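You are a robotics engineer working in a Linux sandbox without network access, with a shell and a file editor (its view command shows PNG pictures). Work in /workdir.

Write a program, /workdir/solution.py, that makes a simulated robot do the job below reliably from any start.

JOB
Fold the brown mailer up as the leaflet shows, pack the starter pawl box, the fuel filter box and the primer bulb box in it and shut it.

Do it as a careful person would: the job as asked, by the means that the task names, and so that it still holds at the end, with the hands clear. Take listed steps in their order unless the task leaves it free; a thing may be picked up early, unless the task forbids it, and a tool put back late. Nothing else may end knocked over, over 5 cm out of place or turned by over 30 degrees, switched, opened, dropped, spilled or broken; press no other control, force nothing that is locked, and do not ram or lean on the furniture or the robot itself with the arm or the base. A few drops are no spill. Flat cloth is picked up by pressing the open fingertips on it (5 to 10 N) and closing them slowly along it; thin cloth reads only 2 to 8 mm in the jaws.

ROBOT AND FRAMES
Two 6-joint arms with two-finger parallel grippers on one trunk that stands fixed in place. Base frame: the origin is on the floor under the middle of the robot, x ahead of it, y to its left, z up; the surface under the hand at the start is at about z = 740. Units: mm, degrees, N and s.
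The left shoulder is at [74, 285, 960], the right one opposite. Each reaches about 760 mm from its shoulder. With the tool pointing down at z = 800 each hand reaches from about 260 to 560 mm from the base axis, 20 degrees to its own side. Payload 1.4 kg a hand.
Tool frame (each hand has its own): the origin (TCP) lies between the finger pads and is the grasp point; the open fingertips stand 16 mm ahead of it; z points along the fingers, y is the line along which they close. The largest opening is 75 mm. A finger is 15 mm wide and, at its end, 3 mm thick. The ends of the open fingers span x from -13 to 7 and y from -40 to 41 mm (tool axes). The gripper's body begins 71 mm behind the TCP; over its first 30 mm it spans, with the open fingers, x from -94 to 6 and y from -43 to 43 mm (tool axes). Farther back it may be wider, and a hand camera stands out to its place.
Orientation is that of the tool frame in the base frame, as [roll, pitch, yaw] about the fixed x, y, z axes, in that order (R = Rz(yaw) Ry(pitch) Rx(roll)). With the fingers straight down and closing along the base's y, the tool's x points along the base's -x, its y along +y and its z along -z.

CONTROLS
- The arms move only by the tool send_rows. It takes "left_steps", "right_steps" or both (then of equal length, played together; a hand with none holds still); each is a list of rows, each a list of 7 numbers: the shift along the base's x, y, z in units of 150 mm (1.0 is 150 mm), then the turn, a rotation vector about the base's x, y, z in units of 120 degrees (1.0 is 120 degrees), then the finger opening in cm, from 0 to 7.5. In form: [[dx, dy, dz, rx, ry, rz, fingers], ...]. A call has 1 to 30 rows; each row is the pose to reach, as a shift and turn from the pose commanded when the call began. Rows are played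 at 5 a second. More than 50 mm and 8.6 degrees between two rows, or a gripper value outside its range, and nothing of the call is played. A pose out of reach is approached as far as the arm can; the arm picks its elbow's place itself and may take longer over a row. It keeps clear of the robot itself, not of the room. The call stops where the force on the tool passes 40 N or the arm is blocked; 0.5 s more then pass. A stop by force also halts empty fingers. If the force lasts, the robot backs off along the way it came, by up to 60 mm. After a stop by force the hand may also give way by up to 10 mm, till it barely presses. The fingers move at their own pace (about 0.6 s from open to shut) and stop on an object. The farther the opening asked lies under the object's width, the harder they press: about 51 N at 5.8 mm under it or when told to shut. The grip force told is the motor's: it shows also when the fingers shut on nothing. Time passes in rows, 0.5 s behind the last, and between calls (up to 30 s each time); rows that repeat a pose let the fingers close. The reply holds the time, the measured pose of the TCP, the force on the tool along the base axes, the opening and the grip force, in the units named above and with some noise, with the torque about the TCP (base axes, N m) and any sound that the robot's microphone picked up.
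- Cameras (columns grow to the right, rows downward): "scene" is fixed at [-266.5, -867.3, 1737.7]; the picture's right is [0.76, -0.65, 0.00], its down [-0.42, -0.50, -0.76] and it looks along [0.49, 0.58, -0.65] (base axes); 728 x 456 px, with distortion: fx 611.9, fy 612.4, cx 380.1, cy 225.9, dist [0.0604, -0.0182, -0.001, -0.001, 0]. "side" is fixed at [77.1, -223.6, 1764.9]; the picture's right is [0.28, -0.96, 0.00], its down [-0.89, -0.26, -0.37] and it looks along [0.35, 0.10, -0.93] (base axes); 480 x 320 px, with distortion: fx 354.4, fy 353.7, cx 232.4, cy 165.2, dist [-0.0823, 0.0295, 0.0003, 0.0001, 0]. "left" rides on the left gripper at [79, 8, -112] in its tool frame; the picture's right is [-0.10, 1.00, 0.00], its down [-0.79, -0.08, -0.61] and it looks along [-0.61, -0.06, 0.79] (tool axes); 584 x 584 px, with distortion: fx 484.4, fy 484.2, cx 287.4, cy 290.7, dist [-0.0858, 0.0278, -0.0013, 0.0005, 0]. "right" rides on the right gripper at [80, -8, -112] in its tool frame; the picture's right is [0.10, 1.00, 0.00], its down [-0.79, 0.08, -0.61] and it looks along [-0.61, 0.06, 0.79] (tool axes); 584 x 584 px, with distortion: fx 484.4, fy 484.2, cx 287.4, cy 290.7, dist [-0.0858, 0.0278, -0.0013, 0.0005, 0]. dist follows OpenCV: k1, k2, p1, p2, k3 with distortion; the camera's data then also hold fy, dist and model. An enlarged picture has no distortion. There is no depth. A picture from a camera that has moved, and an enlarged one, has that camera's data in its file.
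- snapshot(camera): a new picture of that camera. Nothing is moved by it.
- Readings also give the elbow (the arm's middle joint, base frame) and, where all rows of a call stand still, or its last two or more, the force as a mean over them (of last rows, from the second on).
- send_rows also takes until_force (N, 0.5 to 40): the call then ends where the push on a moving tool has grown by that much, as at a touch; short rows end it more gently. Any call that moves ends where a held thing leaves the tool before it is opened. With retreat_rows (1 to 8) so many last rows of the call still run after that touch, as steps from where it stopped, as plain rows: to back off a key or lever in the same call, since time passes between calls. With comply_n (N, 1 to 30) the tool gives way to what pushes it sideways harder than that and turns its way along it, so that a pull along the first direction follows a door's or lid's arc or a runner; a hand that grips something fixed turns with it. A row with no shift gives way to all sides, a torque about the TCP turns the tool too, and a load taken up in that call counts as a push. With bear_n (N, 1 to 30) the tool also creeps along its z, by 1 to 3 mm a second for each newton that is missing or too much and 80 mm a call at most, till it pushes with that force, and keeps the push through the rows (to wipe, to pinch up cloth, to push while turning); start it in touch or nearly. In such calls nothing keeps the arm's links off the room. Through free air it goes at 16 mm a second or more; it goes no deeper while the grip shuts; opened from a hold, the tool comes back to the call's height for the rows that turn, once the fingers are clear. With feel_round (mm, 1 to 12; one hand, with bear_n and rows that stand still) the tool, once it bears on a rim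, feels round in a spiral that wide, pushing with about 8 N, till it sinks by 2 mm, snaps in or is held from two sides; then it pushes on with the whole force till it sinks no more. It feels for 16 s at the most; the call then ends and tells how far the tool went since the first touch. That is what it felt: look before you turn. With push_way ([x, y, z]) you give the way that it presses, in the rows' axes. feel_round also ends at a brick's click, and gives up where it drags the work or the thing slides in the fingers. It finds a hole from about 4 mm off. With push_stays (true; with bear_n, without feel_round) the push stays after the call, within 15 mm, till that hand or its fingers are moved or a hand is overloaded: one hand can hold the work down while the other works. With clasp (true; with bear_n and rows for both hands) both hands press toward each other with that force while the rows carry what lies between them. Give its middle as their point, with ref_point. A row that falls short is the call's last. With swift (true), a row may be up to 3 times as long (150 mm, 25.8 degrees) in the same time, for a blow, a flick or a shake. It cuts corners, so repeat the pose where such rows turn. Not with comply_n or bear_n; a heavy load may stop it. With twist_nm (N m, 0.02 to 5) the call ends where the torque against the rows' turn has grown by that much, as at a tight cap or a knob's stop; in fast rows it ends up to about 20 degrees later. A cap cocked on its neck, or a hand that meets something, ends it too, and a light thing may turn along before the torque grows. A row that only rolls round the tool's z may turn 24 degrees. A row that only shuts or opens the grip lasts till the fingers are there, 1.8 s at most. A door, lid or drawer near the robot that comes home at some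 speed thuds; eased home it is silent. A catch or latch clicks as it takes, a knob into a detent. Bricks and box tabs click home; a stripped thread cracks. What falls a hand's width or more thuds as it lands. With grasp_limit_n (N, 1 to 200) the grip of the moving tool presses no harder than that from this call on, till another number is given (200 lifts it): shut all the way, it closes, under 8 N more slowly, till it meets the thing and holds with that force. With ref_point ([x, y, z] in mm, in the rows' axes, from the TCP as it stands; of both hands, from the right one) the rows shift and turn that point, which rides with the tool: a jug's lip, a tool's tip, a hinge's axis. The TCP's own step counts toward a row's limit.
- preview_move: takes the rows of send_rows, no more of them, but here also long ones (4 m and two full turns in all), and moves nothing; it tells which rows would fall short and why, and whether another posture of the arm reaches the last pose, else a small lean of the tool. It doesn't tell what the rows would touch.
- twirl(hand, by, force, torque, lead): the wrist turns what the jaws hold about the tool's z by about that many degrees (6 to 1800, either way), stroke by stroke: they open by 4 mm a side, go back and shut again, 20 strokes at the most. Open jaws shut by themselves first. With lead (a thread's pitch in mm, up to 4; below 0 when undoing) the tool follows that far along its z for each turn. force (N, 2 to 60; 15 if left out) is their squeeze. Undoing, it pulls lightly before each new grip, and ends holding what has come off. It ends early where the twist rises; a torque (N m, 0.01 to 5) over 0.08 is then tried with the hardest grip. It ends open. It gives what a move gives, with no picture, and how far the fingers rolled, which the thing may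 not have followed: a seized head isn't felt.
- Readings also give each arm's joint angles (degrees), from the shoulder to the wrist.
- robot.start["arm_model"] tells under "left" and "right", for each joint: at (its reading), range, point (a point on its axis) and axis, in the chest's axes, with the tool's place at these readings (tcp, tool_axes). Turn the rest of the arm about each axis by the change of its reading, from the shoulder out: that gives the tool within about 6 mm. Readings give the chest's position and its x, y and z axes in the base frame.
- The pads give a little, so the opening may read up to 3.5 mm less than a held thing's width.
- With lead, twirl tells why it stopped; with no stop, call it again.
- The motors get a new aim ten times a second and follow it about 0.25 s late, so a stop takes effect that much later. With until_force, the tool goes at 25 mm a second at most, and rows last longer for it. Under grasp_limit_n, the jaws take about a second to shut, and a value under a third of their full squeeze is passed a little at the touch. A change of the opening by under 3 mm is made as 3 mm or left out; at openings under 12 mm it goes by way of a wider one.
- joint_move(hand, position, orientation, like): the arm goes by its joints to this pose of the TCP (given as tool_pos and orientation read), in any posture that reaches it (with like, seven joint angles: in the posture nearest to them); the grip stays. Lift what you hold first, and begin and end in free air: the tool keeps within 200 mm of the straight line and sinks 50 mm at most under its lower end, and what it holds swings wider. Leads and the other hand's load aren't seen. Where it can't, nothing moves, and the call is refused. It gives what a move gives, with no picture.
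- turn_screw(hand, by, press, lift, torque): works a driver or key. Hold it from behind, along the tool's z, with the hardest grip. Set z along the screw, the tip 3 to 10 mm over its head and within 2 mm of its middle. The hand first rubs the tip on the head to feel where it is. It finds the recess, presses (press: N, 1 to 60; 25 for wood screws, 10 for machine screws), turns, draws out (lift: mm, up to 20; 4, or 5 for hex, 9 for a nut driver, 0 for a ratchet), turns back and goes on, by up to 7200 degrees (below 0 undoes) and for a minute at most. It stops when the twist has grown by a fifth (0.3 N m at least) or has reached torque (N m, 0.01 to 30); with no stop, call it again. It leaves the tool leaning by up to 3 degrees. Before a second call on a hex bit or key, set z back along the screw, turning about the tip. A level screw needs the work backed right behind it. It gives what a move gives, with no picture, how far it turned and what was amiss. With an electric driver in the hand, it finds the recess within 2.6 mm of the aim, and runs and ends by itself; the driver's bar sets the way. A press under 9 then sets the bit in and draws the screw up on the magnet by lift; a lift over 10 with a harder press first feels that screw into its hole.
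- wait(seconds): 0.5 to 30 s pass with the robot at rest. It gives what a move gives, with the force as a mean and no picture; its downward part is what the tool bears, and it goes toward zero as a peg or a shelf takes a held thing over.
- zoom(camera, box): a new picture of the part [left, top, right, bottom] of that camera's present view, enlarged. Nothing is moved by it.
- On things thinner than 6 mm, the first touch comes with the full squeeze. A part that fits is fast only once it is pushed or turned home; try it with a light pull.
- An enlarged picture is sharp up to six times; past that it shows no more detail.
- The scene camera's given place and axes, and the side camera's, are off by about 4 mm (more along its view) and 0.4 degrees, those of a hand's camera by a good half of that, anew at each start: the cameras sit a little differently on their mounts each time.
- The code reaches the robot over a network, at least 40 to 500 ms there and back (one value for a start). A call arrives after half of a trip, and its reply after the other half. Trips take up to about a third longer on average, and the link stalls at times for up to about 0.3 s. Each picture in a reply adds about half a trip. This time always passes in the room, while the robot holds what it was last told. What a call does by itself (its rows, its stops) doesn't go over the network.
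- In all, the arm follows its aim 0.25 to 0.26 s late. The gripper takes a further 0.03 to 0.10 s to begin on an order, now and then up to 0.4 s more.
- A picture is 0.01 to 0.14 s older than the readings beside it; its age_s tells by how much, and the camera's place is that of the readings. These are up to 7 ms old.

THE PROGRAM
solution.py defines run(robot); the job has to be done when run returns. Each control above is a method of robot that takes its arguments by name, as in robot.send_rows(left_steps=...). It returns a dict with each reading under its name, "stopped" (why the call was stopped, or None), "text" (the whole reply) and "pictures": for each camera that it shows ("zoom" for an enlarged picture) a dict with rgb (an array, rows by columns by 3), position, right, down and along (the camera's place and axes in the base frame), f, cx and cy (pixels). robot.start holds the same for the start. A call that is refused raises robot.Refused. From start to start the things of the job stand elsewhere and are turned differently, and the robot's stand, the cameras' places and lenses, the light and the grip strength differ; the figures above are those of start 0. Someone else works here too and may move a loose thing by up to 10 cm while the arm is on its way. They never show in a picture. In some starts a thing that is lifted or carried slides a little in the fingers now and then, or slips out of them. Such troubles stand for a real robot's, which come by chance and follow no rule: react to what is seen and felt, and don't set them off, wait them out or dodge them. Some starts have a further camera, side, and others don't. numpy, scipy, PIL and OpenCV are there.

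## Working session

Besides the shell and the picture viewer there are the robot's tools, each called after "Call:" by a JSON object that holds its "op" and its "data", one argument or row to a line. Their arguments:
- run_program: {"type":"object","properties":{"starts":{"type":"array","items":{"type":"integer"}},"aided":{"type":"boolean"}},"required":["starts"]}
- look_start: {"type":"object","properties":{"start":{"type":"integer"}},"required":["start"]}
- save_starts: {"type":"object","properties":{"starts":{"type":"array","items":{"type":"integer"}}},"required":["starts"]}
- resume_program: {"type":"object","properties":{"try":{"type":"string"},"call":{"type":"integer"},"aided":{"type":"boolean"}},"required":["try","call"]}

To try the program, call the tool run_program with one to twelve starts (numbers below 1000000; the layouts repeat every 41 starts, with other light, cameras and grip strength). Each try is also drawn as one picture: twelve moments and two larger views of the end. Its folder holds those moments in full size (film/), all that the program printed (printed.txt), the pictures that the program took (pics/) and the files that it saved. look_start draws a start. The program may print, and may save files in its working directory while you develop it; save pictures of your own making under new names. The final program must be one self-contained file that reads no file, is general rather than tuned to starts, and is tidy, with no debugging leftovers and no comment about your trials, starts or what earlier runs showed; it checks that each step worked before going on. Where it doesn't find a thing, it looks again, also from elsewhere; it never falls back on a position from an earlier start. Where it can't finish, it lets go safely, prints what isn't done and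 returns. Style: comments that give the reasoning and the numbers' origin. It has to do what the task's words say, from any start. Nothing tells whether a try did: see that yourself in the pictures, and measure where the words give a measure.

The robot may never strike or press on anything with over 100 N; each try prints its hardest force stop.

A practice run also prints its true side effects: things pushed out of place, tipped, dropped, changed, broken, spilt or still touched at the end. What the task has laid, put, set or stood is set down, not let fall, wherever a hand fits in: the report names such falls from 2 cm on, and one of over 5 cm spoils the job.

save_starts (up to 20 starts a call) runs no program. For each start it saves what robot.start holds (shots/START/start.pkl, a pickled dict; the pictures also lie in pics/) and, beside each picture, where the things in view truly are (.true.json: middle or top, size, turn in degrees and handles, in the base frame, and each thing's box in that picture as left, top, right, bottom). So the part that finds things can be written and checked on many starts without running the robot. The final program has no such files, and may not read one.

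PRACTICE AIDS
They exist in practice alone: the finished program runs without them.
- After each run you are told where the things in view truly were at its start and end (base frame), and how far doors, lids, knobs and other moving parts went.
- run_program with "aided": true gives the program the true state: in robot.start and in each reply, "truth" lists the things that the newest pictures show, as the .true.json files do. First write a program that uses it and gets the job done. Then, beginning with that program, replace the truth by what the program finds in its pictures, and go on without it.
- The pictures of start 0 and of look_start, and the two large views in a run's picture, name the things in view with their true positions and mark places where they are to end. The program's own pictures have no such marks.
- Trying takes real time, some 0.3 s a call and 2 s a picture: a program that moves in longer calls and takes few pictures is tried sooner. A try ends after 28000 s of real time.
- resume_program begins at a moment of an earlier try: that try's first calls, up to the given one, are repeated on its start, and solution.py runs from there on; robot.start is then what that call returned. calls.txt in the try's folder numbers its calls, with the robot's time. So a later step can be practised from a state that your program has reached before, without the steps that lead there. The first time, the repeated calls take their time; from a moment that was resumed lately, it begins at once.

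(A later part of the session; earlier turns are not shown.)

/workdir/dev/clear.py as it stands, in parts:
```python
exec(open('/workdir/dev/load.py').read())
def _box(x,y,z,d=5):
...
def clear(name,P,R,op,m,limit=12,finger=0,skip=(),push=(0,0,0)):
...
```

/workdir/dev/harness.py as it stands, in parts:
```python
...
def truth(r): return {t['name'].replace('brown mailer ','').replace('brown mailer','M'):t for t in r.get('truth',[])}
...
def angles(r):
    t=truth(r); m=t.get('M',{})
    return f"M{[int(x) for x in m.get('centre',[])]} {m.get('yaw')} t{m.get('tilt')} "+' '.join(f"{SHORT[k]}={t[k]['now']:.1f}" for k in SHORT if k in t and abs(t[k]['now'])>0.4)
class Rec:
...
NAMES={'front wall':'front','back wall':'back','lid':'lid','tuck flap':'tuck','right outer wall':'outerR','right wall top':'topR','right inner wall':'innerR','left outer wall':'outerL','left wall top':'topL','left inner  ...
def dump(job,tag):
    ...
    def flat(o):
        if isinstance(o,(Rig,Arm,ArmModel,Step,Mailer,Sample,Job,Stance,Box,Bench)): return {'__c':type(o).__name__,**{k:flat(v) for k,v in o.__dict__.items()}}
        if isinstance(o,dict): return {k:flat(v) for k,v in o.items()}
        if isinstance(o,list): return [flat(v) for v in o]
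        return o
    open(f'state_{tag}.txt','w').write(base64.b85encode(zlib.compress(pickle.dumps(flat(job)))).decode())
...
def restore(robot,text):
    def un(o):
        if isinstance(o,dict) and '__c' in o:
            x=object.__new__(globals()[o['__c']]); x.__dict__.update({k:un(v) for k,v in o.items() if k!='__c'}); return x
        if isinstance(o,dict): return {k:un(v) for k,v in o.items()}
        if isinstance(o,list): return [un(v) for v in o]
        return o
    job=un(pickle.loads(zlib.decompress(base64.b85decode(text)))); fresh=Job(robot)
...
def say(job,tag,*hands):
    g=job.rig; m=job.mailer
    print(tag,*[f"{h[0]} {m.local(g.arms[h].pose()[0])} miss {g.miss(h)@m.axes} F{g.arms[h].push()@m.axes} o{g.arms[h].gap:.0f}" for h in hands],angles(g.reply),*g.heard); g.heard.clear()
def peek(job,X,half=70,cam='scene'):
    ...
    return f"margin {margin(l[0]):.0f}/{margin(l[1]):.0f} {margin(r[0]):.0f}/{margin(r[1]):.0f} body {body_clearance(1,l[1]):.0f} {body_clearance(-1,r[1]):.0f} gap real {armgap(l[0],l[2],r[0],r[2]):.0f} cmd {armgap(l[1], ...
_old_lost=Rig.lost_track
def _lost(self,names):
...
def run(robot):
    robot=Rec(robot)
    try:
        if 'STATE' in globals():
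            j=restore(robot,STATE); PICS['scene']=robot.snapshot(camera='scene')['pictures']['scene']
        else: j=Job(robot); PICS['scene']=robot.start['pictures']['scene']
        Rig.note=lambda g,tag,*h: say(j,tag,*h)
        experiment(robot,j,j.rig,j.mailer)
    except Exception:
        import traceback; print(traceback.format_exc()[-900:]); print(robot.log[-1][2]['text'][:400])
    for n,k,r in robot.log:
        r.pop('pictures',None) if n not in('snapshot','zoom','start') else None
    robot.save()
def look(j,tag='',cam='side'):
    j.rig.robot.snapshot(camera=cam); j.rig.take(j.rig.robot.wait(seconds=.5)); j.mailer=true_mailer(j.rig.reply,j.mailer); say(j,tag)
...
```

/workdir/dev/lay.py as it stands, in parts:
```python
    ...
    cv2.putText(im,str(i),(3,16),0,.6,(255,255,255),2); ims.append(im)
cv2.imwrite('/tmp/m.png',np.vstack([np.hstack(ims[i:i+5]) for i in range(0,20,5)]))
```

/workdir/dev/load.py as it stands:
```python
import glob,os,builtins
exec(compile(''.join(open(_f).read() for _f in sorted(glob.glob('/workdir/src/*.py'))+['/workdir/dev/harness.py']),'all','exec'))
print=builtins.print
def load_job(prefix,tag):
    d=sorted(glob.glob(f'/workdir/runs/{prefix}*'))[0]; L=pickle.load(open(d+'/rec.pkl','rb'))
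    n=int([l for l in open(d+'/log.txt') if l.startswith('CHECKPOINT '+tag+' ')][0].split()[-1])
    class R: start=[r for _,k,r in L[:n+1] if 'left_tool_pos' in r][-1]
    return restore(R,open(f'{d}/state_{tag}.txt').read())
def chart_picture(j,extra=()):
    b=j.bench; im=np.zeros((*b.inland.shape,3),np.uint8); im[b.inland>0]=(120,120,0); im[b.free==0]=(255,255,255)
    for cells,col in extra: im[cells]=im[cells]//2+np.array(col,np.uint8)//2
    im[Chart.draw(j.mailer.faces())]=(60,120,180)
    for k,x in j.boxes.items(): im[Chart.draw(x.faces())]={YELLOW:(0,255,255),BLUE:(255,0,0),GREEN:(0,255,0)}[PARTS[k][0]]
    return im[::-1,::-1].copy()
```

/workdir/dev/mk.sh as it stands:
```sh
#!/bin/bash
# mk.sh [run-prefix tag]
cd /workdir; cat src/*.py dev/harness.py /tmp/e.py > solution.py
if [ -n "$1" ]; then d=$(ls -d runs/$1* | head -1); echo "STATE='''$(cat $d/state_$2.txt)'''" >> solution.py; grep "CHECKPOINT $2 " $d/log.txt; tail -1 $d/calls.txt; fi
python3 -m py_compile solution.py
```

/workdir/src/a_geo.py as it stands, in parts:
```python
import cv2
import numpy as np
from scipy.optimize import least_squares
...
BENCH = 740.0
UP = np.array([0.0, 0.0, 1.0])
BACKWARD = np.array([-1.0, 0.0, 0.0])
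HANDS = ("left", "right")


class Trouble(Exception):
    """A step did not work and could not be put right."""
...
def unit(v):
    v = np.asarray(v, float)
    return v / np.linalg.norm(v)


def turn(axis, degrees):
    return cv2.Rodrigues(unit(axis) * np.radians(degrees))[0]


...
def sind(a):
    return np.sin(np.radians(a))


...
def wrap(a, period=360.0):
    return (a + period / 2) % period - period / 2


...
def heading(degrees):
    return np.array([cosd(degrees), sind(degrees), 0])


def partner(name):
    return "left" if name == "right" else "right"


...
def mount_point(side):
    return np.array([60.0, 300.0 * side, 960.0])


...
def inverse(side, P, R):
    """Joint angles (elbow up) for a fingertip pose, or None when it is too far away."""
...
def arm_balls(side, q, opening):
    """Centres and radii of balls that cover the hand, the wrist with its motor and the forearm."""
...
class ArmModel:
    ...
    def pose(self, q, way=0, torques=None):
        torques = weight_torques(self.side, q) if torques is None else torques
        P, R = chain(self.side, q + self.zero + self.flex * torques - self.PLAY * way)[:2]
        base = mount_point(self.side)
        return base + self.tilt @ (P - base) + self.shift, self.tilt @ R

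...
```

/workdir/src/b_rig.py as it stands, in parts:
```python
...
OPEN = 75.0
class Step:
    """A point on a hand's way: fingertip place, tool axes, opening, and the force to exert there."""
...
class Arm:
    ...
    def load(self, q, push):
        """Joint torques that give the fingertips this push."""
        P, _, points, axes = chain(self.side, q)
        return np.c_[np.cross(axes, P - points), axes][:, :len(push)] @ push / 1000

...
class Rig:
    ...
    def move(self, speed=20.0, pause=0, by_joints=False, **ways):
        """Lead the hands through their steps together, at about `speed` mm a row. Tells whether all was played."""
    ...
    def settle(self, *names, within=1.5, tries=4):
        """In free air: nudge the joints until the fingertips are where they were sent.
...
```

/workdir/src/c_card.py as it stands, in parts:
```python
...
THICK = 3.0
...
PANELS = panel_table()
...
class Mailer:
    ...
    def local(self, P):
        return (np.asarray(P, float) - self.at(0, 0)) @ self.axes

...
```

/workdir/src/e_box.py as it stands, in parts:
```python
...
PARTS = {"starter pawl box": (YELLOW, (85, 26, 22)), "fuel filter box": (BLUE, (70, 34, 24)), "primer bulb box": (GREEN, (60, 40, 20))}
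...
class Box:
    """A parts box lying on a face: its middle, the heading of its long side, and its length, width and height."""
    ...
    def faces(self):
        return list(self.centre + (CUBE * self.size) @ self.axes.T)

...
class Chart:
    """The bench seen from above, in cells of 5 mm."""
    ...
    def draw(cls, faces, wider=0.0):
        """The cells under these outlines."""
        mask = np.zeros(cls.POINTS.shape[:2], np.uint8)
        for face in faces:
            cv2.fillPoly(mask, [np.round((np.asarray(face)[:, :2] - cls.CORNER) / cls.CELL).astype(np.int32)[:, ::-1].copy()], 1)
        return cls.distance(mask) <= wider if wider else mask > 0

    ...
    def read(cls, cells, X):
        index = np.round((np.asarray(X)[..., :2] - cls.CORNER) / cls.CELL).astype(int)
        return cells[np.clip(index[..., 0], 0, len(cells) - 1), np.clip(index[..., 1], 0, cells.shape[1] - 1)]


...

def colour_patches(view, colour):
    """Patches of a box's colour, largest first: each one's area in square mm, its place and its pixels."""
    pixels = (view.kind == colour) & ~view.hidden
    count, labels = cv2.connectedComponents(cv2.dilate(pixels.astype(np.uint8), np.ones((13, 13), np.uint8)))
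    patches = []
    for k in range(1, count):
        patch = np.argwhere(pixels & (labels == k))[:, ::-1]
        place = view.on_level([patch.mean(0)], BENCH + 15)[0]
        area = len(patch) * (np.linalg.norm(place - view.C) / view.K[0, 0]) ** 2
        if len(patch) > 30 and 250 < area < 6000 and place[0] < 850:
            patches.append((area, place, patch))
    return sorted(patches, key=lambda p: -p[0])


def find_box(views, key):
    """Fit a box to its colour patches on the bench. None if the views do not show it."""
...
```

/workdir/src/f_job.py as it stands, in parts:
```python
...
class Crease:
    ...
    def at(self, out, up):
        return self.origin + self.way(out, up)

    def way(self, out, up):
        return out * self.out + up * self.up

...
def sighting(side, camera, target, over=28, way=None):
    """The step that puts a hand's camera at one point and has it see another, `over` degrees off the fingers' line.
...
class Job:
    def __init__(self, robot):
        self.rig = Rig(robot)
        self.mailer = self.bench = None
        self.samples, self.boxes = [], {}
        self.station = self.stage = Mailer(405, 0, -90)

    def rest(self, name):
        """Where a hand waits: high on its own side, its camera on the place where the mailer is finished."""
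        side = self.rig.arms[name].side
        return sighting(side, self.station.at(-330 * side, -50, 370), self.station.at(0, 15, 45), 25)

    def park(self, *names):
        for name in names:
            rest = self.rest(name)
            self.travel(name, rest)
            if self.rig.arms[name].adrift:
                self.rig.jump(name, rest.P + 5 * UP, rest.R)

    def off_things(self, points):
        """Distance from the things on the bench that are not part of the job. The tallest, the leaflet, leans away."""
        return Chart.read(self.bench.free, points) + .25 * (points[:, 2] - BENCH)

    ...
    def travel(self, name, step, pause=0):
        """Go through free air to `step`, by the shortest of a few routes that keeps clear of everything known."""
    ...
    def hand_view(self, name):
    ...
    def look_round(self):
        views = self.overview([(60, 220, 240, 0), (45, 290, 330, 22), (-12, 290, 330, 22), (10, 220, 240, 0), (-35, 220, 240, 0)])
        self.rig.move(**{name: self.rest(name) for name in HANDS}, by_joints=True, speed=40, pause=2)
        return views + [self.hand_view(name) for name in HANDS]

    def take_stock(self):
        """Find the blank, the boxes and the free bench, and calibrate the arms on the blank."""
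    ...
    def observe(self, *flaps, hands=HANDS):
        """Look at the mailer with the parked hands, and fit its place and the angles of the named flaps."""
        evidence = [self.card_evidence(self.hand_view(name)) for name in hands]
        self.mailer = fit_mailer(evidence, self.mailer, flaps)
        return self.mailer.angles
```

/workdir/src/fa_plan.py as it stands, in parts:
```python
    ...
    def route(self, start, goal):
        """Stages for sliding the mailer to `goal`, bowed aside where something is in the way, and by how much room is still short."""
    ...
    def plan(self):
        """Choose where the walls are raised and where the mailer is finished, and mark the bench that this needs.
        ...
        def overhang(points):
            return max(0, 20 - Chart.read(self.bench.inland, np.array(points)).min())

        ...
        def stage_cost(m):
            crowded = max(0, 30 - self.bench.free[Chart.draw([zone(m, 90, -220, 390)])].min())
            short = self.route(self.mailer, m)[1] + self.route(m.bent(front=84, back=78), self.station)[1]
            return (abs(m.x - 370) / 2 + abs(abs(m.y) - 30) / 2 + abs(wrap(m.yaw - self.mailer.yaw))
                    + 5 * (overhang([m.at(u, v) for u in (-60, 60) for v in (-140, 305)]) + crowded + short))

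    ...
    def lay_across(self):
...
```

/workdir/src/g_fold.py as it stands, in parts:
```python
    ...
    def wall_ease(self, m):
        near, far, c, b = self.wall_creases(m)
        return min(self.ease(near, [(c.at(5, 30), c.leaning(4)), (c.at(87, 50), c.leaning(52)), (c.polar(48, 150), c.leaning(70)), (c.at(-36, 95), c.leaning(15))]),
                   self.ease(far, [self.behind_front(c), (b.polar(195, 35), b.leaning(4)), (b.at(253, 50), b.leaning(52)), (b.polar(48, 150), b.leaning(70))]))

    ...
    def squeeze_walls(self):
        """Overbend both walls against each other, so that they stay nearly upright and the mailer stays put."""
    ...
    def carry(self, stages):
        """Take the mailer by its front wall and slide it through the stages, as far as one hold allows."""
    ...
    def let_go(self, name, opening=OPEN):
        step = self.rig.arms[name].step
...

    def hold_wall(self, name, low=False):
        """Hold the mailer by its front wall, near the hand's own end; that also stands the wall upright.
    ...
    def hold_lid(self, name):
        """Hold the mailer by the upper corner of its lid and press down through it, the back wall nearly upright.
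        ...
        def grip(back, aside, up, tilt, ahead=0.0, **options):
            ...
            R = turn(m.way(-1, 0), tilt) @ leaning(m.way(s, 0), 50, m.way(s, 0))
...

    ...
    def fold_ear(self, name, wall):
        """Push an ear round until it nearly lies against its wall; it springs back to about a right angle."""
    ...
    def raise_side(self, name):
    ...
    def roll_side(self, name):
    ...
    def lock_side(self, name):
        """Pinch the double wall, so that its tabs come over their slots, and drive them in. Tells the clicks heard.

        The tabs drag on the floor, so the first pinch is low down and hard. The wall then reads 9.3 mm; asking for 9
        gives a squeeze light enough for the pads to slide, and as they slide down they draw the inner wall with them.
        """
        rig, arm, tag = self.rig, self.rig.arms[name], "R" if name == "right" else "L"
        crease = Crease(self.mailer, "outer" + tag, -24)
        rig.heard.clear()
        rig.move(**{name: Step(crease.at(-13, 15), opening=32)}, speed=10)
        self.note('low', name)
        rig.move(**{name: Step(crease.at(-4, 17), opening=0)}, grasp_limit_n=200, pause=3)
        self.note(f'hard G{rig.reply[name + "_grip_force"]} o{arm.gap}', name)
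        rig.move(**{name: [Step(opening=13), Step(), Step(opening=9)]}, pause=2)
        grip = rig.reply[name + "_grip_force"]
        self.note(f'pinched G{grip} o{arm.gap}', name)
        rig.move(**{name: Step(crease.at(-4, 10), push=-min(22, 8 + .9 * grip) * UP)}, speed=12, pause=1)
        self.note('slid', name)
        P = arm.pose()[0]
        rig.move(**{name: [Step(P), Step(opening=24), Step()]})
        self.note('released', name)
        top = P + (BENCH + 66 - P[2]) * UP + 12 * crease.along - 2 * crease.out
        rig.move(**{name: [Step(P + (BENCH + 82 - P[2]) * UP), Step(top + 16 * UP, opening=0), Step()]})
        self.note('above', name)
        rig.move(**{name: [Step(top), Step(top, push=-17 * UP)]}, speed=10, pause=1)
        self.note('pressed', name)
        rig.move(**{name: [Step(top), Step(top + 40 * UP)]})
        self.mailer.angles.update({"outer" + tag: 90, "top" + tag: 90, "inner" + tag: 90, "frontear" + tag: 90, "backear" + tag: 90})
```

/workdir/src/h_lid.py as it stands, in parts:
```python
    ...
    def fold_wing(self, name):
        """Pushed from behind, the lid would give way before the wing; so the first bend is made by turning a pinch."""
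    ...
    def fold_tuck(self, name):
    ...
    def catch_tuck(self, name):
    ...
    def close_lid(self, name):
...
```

```bash
cd /workdir; cat > src/i_pack.py <<'E'

    # ------------------------------------------------------------ the boxes

    def seek_box(self, key):
        """Look for a box from above where it was last known, and failing that all over the bench."""
        found = None
        if key in self.boxes:
            target = self.boxes[key].centre
            name = "left" if target[1] > 0 else "right"
            side = self.rig.arms[name].side
            out = (target - mount_point(side)) * [1, 1, 0]
            camera = target - (np.linalg.norm(out) - np.clip(np.linalg.norm(out) - 120, 170, 330)) * unit(out) + 370 * UP
            step = sighting(side, camera, target, 20, -unit(out))
            self.park(partner(name))
            if self.ease(name, [(step.P, step.R)]) > 2:
                self.travel(name, step, pause=1)
                found = find_box([self.hand_view(name)], key)
        if found is None:
            self.park(*HANDS)
            found = find_box(self.look_round(), key)
        if found is None:
            raise Trouble(f"the {key} was not found")
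        self.boxes[key] = found

    def grip_ease(self, name, key, box, grip):
        """How easily a hand takes the box, lying so, in this grip; nothing if it would touch something else."""
        arm, (P, R) = self.rig.arms[name], box.grip(*grip)
        ease = self.ease(name, [(P, R), (P + 55 * UP, R)])
        if ease > 0:
            centres, radii = arm_balls(arm.side, inverse(arm.side, P, R), box.size[1] + 26)
            room = self.off_things(centres)
            for other in self.boxes.keys() - {key}:
                room = np.minimum(room, cKDTree(self.boxes[other].points()).query(centres)[0])
            ease = min(ease, 3 * (room - radii).min())
        return ease

    def packing_grip(self, key, box):
        """The best hand and grip for packing, and its ease. The hand has to lean 37 degrees to stay clear of the lid."""
        return max(((name, (37, end, 0), self.grip_ease(name, key, box, (37, end, 0))) for name in HANDS for end in (1, -1)),
                   key=lambda c: min(c[2], 12) + (c[0] == ("left" if SLOTS[key][0] < 0 else "right")))

    def shifting_grip(self, key, box):
        """A hand and grip that take the box to a berth out of the mailer's way, where it lies well for packing."""
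        others = cKDTree(np.vstack([self.boxes[other].points() for other in self.boxes.keys() - {key}] + [np.zeros(3)]))
        grips = [(pitch, end, roll) for roll in (0, 12, -12, 22, -22, 30, -30) for pitch in (20, 0, 37, -15) for end in (1, -1)]
        for name in HANDS if box.centre[1] > -40 else HANDS[::-1]:
            side, berths = self.rig.arms[name].side, []
            for radius, swing, turned in np.mgrid[330:620:30, -12:85:6, -40:41:20].reshape(3, -1).T:
                berth = Box(*(mount_point(side) + radius * heading(side * swing))[:2], side * swing + turned, box.size)
                points = berth.points()
                room = min(Chart.read(self.needed, points).min() + 15, Chart.read(self.bench.inland, points).min(),
                           Chart.read(self.bench.free, points).min() - 15, others.query(points)[0].min() - 10)
                if room > 32:
                    ease = self.grip_ease(name, key, berth, (37, -1, 0))
                    berths.append((np.linalg.norm(berth.centre - box.centre) / 25 - min(ease, 22) - min(room, 70) / 3 + 50 * (ease < 10), berth))
            for least in (10, 4):
                usable = [grip for grip in grips if self.grip_ease(name, key, box, grip) > least]
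                for _, berth in sorted(berths, key=lambda b: b[0])[:20] if usable else ():
                    for pitch, end, roll in usable:
                        for there in (end, -end):
                            if self.grip_ease(name, key, berth, (pitch, there, roll)) > least:
                                return name, (pitch, end, roll), berth, (pitch, there, roll)
        raise Trouble(f"the {key} is out of reach")

    def take(self, key, choose):
        """Pick a box up with the hand and grip that `choose` gives. Tells that choice, or None if it has to be made anew."""
        rig, box = self.rig, self.boxes[key]
        choice = name, grip, *_ = choose(key, box)
        arm, (P, R) = rig.arms[name], box.grip(*grip)
        self.park(partner(name))
        self.travel(name, Step(P + 55 * UP, R, min(OPEN, box.size[1] + 26)), pause=1)
        seen = find_box([self.hand_view(name)], key)
        if seen is None:
            self.seek_box(key)
            return None
        turned = wrap(seen.yaw - box.yaw, 180)
        seen = self.boxes[key] = Box(*seen.centre[:2], box.yaw + turned, seen.size)
        self.log('box', key, name, grip, box.centre, box.yaw, 'seen', seen.centre - box.centre, turned, seen.size)
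        if np.linalg.norm(seen.centre - box.centre) > 15 or abs(turned) > 12 or any(seen.size != box.size):
            return None
        P, R = seen.grip(*grip)
        rig.move(**{name: Step(P + 25 * UP, R)})
        rig.settle(name)
        rig.move(**{name: Step(P)}, speed=12)
        rig.move(**{name: Step(opening=0)}, grasp_limit_n=12, pause=4)
        self.note(f'gripped {arm.gap}', name)
        if not -4.5 < arm.gap - box.size[1] < 6:
            rig.move(**{name: [Step(opening=OPEN), Step(), Step(P + 55 * UP)]})
            self.seek_box(key)
            return None
        arm.holding = key, self.boxes.pop(key), grip
        rig.move(**{name: Step(P + 25 * UP)}, speed=12)
        return choice

    def still_holds(self, name):
        """Whether the box is still between the fingers; if not, it is looked for."""
        arm = self.rig.arms[name]
        key, box, _ = arm.holding
        if arm.gap > 12:
            return True
        self.log('slipped', key, arm.pose()[0])
        arm.holding, P = None, arm.pose()[0]
        self.rig.move(**{name: Step(P + 40 * UP)})
        self.park(name)
        self.boxes[key] = Box(*P[:2], box.yaw, box.size)
        if not self.in_mailer(key):
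            self.seek_box(key)
        return False

    def release(self, name, P):
        """Lower the box until it stands, and open the fingers a little."""
        rig, arm = self.rig, self.rig.arms[name]
        rig.settle(name)
        rig.move(**{name: [Step(P + 4 * UP), Step(P, push=-2 * UP)]}, speed=10, pause=1)
        self.note('down', name)
        if not self.still_holds(name):
            return False
        rig.move(**{name: Step(P, opening=arm.gap + 9)}, pause=2)
        arm.holding = None
        return True

    def set_down(self, name, berth, grip):
        key, (P, R) = self.rig.arms[name].holding[0], berth.grip(*grip)
        self.travel(name, Step(P + 25 * UP, R))
        if self.still_holds(name) and self.release(name, P):
            self.boxes[key] = berth
            self.rig.move(**{name: [Step(opening=min(OPEN, berth.size[1] + 24)), Step(P + 55 * UP)]})

    def shift(self, key):
        choice = self.take(key, self.shifting_grip)
        if choice:
            self.log('berth', choice[2].centre, choice[2].yaw)
            self.set_down(choice[0], *choice[2:])

    def clear_boxes(self):
        """Move the boxes out of the way of the blank and the hands."""
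        for _ in range(12):
            in_the_way = [key for key, box in self.boxes.items() if Chart.read(self.needed, box.points()).min() < 8]
            if not in_the_way:
                return self.park(*HANDS)
            self.shift(max(in_the_way, key=lambda key: abs(self.boxes[key].centre[1])))
        raise Trouble("the boxes could not be cleared away")

    def lay_in(self, name, key):
        rig, m, arm = self.rig, self.mailer, self.rig.arms[name]
        (aside, tilt), size = SLOTS[key], arm.holding[1].size
        box = Box(*m.at(aside, 10)[:2], m.yaw - 90, size, BENCH + THICK)
        P, R = box.grip(37, 1)
        lean = turn(m.way(0, -1), tilt)
        P, R = box.centre + lean @ (P - box.centre) + abs(sind(tilt)) * size[1] / 2 * UP, lean @ R
        above = P + m.way(-.2 * aside, -10, 80)
        beside = m.at(-arm.side * 190, -20, above[2] - BENCH)
        self.travel(name, Step(beside - 50 * UP, R))
        if not self.still_holds(name):
            return
        rig.move(**{name: [Step(beside), Step(above), Step(P + m.way(-.1 * aside, -3, 25))]}, speed=25)
        self.note('in', name)
        if self.still_holds(name) and self.release(name, P):
            rig.move(**{name: [Step(P + m.way(0, -6, 28)), Step(above + 20 * UP)]})
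            self.boxes[key] = box
            self.park(name)
            if not self.in_mailer(key):
                self.seek_box(key)

    def in_mailer(self, key):
        """Whether the parked hands see the box down between the walls. If so, it counts as packed."""
        for name in HANDS:
            for _, place, _ in colour_patches(self.hand_view(name), PARTS[key][0], 100):
                u, v, _ = self.mailer.local(place)
                self.log('in_mailer', key, name, self.mailer.local(place))
                if abs(u) < 88 and abs(v) < 55:
                    del self.boxes[key]
                    return True
        return False

    def pack(self, key):
        for _ in range(8):
            if key not in self.boxes:
                return
            if self.packing_grip(key, self.boxes[key])[2] < 6:
                self.shift(key)
            elif choice := self.take(key, self.packing_grip):
                self.lay_in(choice[0], key)
        raise Trouble(f"the {key} could not be packed")
E
cat > src/k_run.py <<'E'

    # ------------------------------------------------------------ the leaflet's steps, each begun from what is seen

    def expect(self, flap, least, most=180):
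        if not least <= self.mailer.angles[flap] <= most:
            raise Trouble(f"the {flap} flap stands at {self.mailer.angles[flap]:.0f} degrees")

    def look(self):
        self.park(*HANDS)
        return self.observe(*self.flaps)

    def prepare(self):
        self.take_stock()
        self.plan()

    def stand_walls(self):
        self.flaps = "front", "back", "lid"
        if self.mailer.angles["front"] < 20:
            self.lay_across()
        elif self.wall_ease(self.mailer) < 4:
            self.carry(self.route(self.mailer, self.stage)[0])
            self.look()
        for wall, action in (("front", self.raise_front), ("back", self.raise_back)):
            if self.mailer.angles[wall] < 50:
                action()
                self.look()
                self.expect(wall, 50)
        self.squeeze_walls()
        self.look()
        self.expect("front", 68)
        self.expect("back", 68)

    def bring_round(self):
        for _ in range(5):
            off = self.station.place() - self.mailer.place()
            if np.hypot(*off[:2]) < 12 and abs(wrap(off[2])) < 4:
                return
            self.carry(self.route(self.mailer, self.station)[0])
            self.look()
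        raise Trouble("the mailer could not be turned to the robot")

    def free_wall(self, name, opening=OPEN):
        self.let_go(name, opening)
        self.mailer.angles["front"] = 84

    def fold_ears(self, name):
        ears = {wall: wall + "ear" + TAGS[name] for wall in ("back", "front")}
        self.flaps = "front", "back", "lid", *ears.values()
        self.bring_round()
        self.hold_wall(partner(name))
        for wall, ear in ears.items():
            if self.mailer.angles[ear] < 60:
                self.fold_ear(name, wall)
        self.park(name)
        self.free_wall(partner(name))
        self.look()
        for ear in ears.values():
            self.expect(ear, 50)

    def fold_side(self, name):
        other, (outer, top, inner) = partner(name), (part + TAGS[name] for part in ("outer", "top", "inner"))
        first = self.mailer.angles["inner" + TAGS[other]] < 70
        self.flaps = "front", "back", "lid", outer, top, inner
        self.bring_round()
        if self.mailer.angles[outer] < 30:
            self.hold_wall(other)
            self.raise_side(name)
            self.park(name)
            self.free_wall(other)
            self.look()
            self.expect(outer, 30)
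        if first:
            self.hold_wall(name)
            self.hold_lid(other)
            self.let_go(name)
        else:
            self.hold_wall(other)
        self.roll_side(name)
        clicks = self.lock_side(name)
        self.log('clicks', clicks)
        self.park(name)
        self.let_go(other, 40)
        self.look()
        self.expect(outer, 80)
        self.mailer.angles.update({outer: 90, top: 90, inner: 90})

    def fill(self, key):
        self.flaps = "back", "lid"
        self.bring_round()
        self.pack(key)

    def bend_wing(self, name):
        wing = "wing" + TAGS[name]
        self.flaps = "lid", wing
        self.bring_round()
        self.hold_wall(partner(name))
        self.fold_wing(name)
        self.park(name)
        self.let_go(partner(name), 40)
        self.look()
        self.expect(wing, 75)

    def shut(self):
        self.flaps = "back", "lid", "tuck"
        self.bring_round()
        self.hold_wall("right", True)
        self.fold_tuck("left")
        self.catch_tuck("left")
        self.let_go("right", 30)
        self.park("right")
        self.close_lid("left")
        self.look()
        self.expect("lid", 80)

    def recover(self):
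        """After a mishap: let go of the card, put a held box back, get both hands clear and see how things stand."""
        for name, arm in self.rig.arms.items():
            if arm.holding and self.still_holds(name):
                self.rig.move(**{name: Step(arm.step.P * [1, 1, 0] + (BENCH + 90) * UP)})
                self.set_down(name, *arm.holding[1:])
            elif arm.step is not None and np.linalg.norm(arm.step.P - self.rest(name).P) > 30:
                P, R = arm.pose()
                self.rig.move(**{name: Step(P, R)})
                out = next((P - far * R[:, 2] for far in (70, 40) if self.ease(name, [(P - far * R[:, 2], R)]) > -2), P + 40 * UP)
                self.rig.move(**{name: [Step(opening=min(OPEN, arm.gap + 22 * (arm.gap > 2))), Step(), Step(out)]})
        if self.bench is not None:
            self.look()

    def stages(self):
        return [("finding the mailer and the boxes", self.prepare),
                ("raising the front and back walls", self.stand_walls),
                *((f"folding in the {name} ears", partial(self.fold_ears, name)) for name in HANDS),
                *((f"folding the {name} side wall", partial(self.fold_side, name)) for name in HANDS[::-1]),
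                *((f"packing the {key}", partial(self.fill, key)) for key in PARTS),
                *((f"bending the lid's {name} wing", partial(self.bend_wing, name)) for name in HANDS[::-1]),
                ("shutting the lid", self.shut)]

    def attempt(self, what, stage, tries=4):
        for k in range(tries):
            try:
                if k:
                    self.recover()
                stage()
                return True
            except Trouble as trouble:
                print(f"While {what}: {trouble}.")
        return False


def run(robot):
    job = Job(robot)
    stages = job.stages()
    for k, (what, stage) in enumerate(stages):
        if not job.attempt(what, stage):
            job.attempt("letting go", job.recover, 2)
            print("Not done:", "; ".join(what for what, _ in stages[k:]))
            return
    print("The mailer is folded, packed and shut.")
E
python3 - <<'E'
def sub(f,a,b,n=1):
    s=open(f).read(); assert s.count(a)>=1,(f,a); open(f,'w').write(s.replace(a,b) if n==0 else s.replace(a,b,n))
sub('src/a_geo.py','import cv2\n','from functools import partial\n\nimport cv2\n')
sub('src/a_geo.py','HANDS = ("left", "right")\n','HANDS = ("left", "right")\nTAGS = {"left": "L", "right": "R"}\n')
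sub('src/e_box.py','CUBE =','''# Where each goes across the mailer, which leaves 16 mm or more for a finger, and how the hand leans there, away from the wall.
SLOTS = {"starter pawl box": (-53, -9), "fuel filter box": (-7, 0), "primer bulb box": (47, 9)}
CUBE =''')
sub('src/e_box.py','def colour_patches(view, colour):','def colour_patches(view, colour, least=250):')
sub('src/e_box.py','250 < area < 6000','least < area < 6000')
sub('src/f_job.py','self.samples, self.boxes = [], {}','self.samples, self.boxes, self.flaps = [], {}, ()')
sub('src/f_job.py','''            rest = self.rest(name)
            self.travel(name, rest)
            if self.rig.arms[name].adrift:''','''            arm, rest = self.rig.arms[name], self.rest(name)
            if np.linalg.norm(arm.step.P - rest.P) > 8:
                self.travel(name, rest, pause=1)
            if arm.adrift:''')
sub('src/g_fold.py','''"frontear" + tag: 90, "backear" + tag: 90})
''','''"frontear" + tag: 90, "backear" + tag: 90})
        return sum(line.count("click") for line in self.sounds)
''')
sub('src/g_fold.py','''for line in self.sounds)''','''for line in rig.heard)''')
# harness
s=open('dev/harness.py').read()
s=s[:s.index('_old_lost=')]+s[s.index('PICS={}'):]
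s=s.replace(",angles(g.reply),*g.heard); g.heard.clear()",",angles(g.reply),*[l for l in g.reply['text'].split('\\n') if l.startswith('heard')])")
s=s.replace('''    for n,k,r in robot.log:
        r.pop('pictures',None) if n not in('snapshot','zoom','start') else None
''','''    for n,k,r in robot.log:
        r.pop('pictures',None) if n!='start' else None
    pickle.dump(OBS,open('obs.pkl','wb'))
''')
s=s.replace("        if isinstance(o,list): return [flat(v) for v in o]\n","        if isinstance(o,(list,tuple)): return type(o)(flat(v) for v in o)\n").replace("        if isinstance(o,list): return [un(v) for v in o]\n","        if isinstance(o,(list,tuple)): return type(o)(un(v) for v in o)\n")
s+='''
OBS=[]
_fit_mailer=fit_mailer
def fit_mailer(evidence,mailer,flaps):
    t0=time.process_time(); log=ROBOT[0].log; T={}
    for n,k,r in log[-len(evidence):]: T.update(truth(r))
    tr={n:T[k]['now'] for k,n in NAMES.items() if k in T}; tp=[*T['M']['centre'][:2],T['M']['yaw']] if 'M' in T else None
    OBS.append(dict(call=len(log)-1,prior=(mailer.place(),dict(mailer.angles)),flaps=flaps,truth=(tp,tr),ev=[(e.view.C,e.view.R,e.view.K,e.view.dist,zlib.compress((e.known+e.inside).astype(np.uint8).tobytes())) for e in evidence]))
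    m=_fit_mailer(evidence,mailer,flaps)
    d=lambda a,b: np.r_[a[0]-b[0],a[1]-b[1],wrap(a[2]-b[2])]
    print('OBS',len(log)-1,f't{log[-1][2].get("clock",0):.0f}',np.r_[m.x,m.y,wrap(m.yaw)],'moved',d(m.place(),mailer.place()),'err',d(m.place(),tp) if tp else None,f'fit {m.fit:.3f} cpu {time.process_time()-t0:.1f}',*[f'{f} {m.angles[f]:.0f}/{tr.get(f,np.nan):.0f}' for f in PANELS if f in flaps or abs(m.angles[f]-tr.get(f,m.angles[f]))>12])
    return m
ROBOT=[None]
def stages_from(j,first=0,last=99,tries=3):
    ROBOT[0]=j.rig.robot
    for k,(what,stage) in enumerate(j.stages()):
        if first<=k<=last:
            print('STAGE',k,what,'clock',j.rig.reply['clock'])
            if not j.attempt(what,stage,tries): print('FAILED',k,what); return False
            dump(j,f's{k}')
    print('DONE',j.rig.reply['clock']); return True
'''
open('dev/harness.py','w').write(s)
E
sed -i 's/^        self.note(.done., name)$//' src/*.py
cat > /tmp/t.py <<'E'
exec(open('/workdir/dev/load.py').read())
ims=[]
for d in sorted(glob.glob('/workdir/runs/082_*')):
    j=load_job(d.split('/')[-1],'stock'); t0=time.time()
    for a in j.rig.arms.values(): a.holding=None; a.adrift=False
    j.plan(); t1=time.time(); old=dict(j.boxes)
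    for _ in range(5):
        w=[k for k,b in j.boxes.items() if Chart.read(j.needed,b.points()).min()<8] or [k for k,b in j.boxes.items() if j.packing_grip(k,b)[2]<6]
        if not w: break
        k=max(w,key=lambda key: abs(j.boxes[key].centre[1]))
        try:
            n,g,b,g2=j.shifting_grip(k,j.boxes[k]); print('  ',k[:7],n,g,j.boxes[k].centre[:2],b.centre[:2],b.yaw,round(j.packing_grip(k,b)[2])); j.boxes[k]=b
        except Trouble as e: print('  ',e); break
    print(d[-2:],round(t1-t0,1),round(time.time()-t1,1))
    im=chart_picture(j,[(j.needed==0,(0,0,255)),(Chart.draw(j.stage.faces()),(255,255,255)),(Chart.draw([f for b in old.values() for f in b.faces()]),(0,0,0))]); cv2.putText(im,d[-2:],(5,20),0,.6,(0,255,255),1); ims.append(im)
cv2.imwrite('/tmp/m.png',np.vstack([np.hstack(ims[i:i+4]) for i in (0,4,8)]))
E
python3 /tmp/t.py
```

```text
plan [405   0 -90] 0.0 [370  30 173] 75.5
   starter left (20, 1, 0) [302.5 104.1] [382.8 368.6] 12 23
   fuel fi left (37, -1, 0) [533.8  61.1] [626.9 240.4] -46 40
41 0.1 0.5
plan [405   0 -90] 0.0 [370  30 173] 75.3
   starter left (20, -1, 0) [467.8 237.5] [441.5 381.1] -28 46
   fuel fi left (37, 1, 0) [369.1 200.5] [626.9 240.4] -46 38
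42 0.1 0.7
plan [405   0 -90] 0.0 [395 -30   7] 227.8
   fuel fi left (20, 1, 0) [404.4 303.3] [471.1 483. ] 4 56
   starter left (37, 1, 0) [500.1 196.9] [626.9 240.4] -46 40
44 1.1 0.5
plan [405   0 -90] 0.0 [370  30 173] 84.6
   fuel fi left (20, -1, 0) [284.6 246.5] [382.8 368.6] -8 27
   starter left (37, 1, 0) [410.3  63.8] [626.9 240.4] -46 36
45 0.1 0.5
plan [405   0 -90] 0.0 [370  30 173] 60.3
   fuel fi left (20, 1, 0) [276.5 223.7] [382.8 368.6] -8 22
   starter left (37, 1, 0) [643.1  91.4] [646.9 175.3] -52 26
46 0.1 0.7
plan [405   0 -98] 24.0 [395  30 173] 214.2
   starter left (37, 1, 0) [323.2  56.8] [646.9 175.3] -52 23
   fuel fi right (37, -1, 0) [483.3  41.5] [ 660. -300.] -20 33
   primer  right (0, 1, 12) [   0.1 -569. ] [  94.5 -628.2] -124 31
47 0.8 0.9
plan [405   0 -90] 0.0 [370  30 173] 65.2
   primer  right (20, -1, 0) [ 403.3 -429.5] [ 371.8 -480. ] 10 40
   starter left (37, -1, 30) [671.4 148.7] [617.5 418.5] -8 53
48 0.1 0.8
plan [405   0 -90] 0.0 [370 -30   7] 65.3
   fuel fi left (20, 1, 0) [416.7 213.1] [567.2 353.3] -34 63
   starter left (37, -1, 0) [505.4 178.5] [646.9 175.3] -32 32
49 0.1 0.6
plan [405   0 -90] 0.0 [370 -30   7] 73.4
   fuel fi left (37, 1, 0) [542.9 246.4] [626.9 240.4] -46 34
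   starter left (-15, 1, 0) [243.3 218. ] [327. 494.] 56 27
50 0.1 0.6
plan [405   0 -90] 0.0 [370 -30   7] 63.1
   starter left (20, 1, 0) [405.1 372.4] [371.8 480. ] -10 39
   fuel fi left (20, 1, 0) [291.6 341.1] [558.9 406. ] -28 61
   primer  right (20, 1, 0) [ 259.5 -257.6] [ 382.8 -368.6] 8 24
51 0.1 1.2
plan [405   0 -90] 0.0 [370 -30   7] 56.6
   starter left (20, 1, 0) [496.6 227.6] [567.2 353.3] -34 63
   fuel fi left (37, -1, 30) [682.  102.8] [646.9 175.3] -12 37
52 0.1 0.5
plan [405   0 -90] 0.0 [370 -30   7] 41.9
   primer  right (20, 1, 0) [ 473.  -315.8] [ 470.8 -387.3] -52 53
   fuel fi left (20, -1, 0) [395.1 298.1] [558.9 406. ] -28 61
   starter left (20, 1, 0) [297.3 169.9] [345.8 465. ] 10 21
53 0.3 1.0
```

View /tmp/m.png

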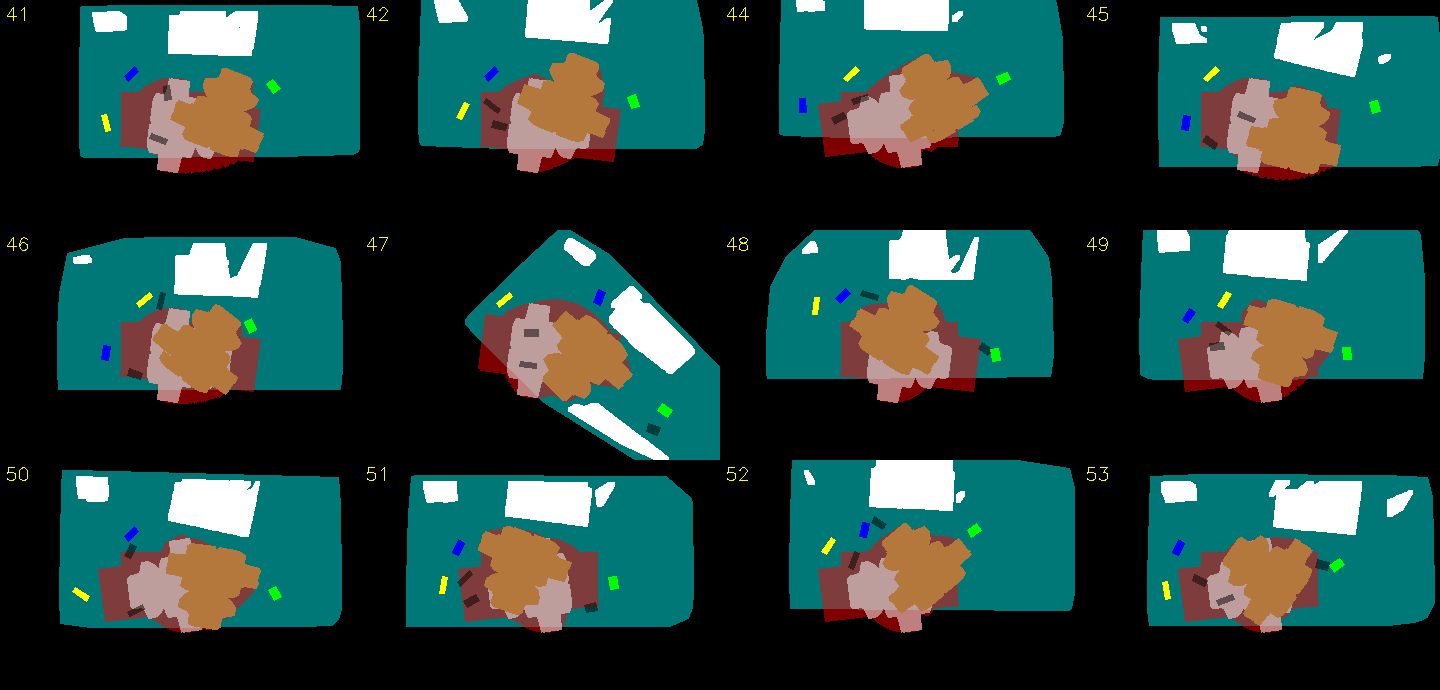

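```bash
cd /workdir; python3 - <<'E'
def sub(f,a,b,n=1):
    s=open(f).read(); assert s.count(a)>=1,(f,a); open(f,'w').write(s.replace(a,b) if n==0 else s.replace(a,b,n))
sub('src/fa_plan.py','overhang([m.at(u, v) for u in (-60, 60) for v in (-140, 305)])','overhang([m.at(0, v) + [x, 0, 0] for x in (-10, 70) for v in (-140, 305)])')
E
cat > /tmp/e.py <<'E'
def experiment(robot,j,g,m):
    stages_from(j,0,99,2)
E
dev/mk.sh; python3 -m pyflakes solution.py 2>/dev/null | head
```

```text
(no output)
```

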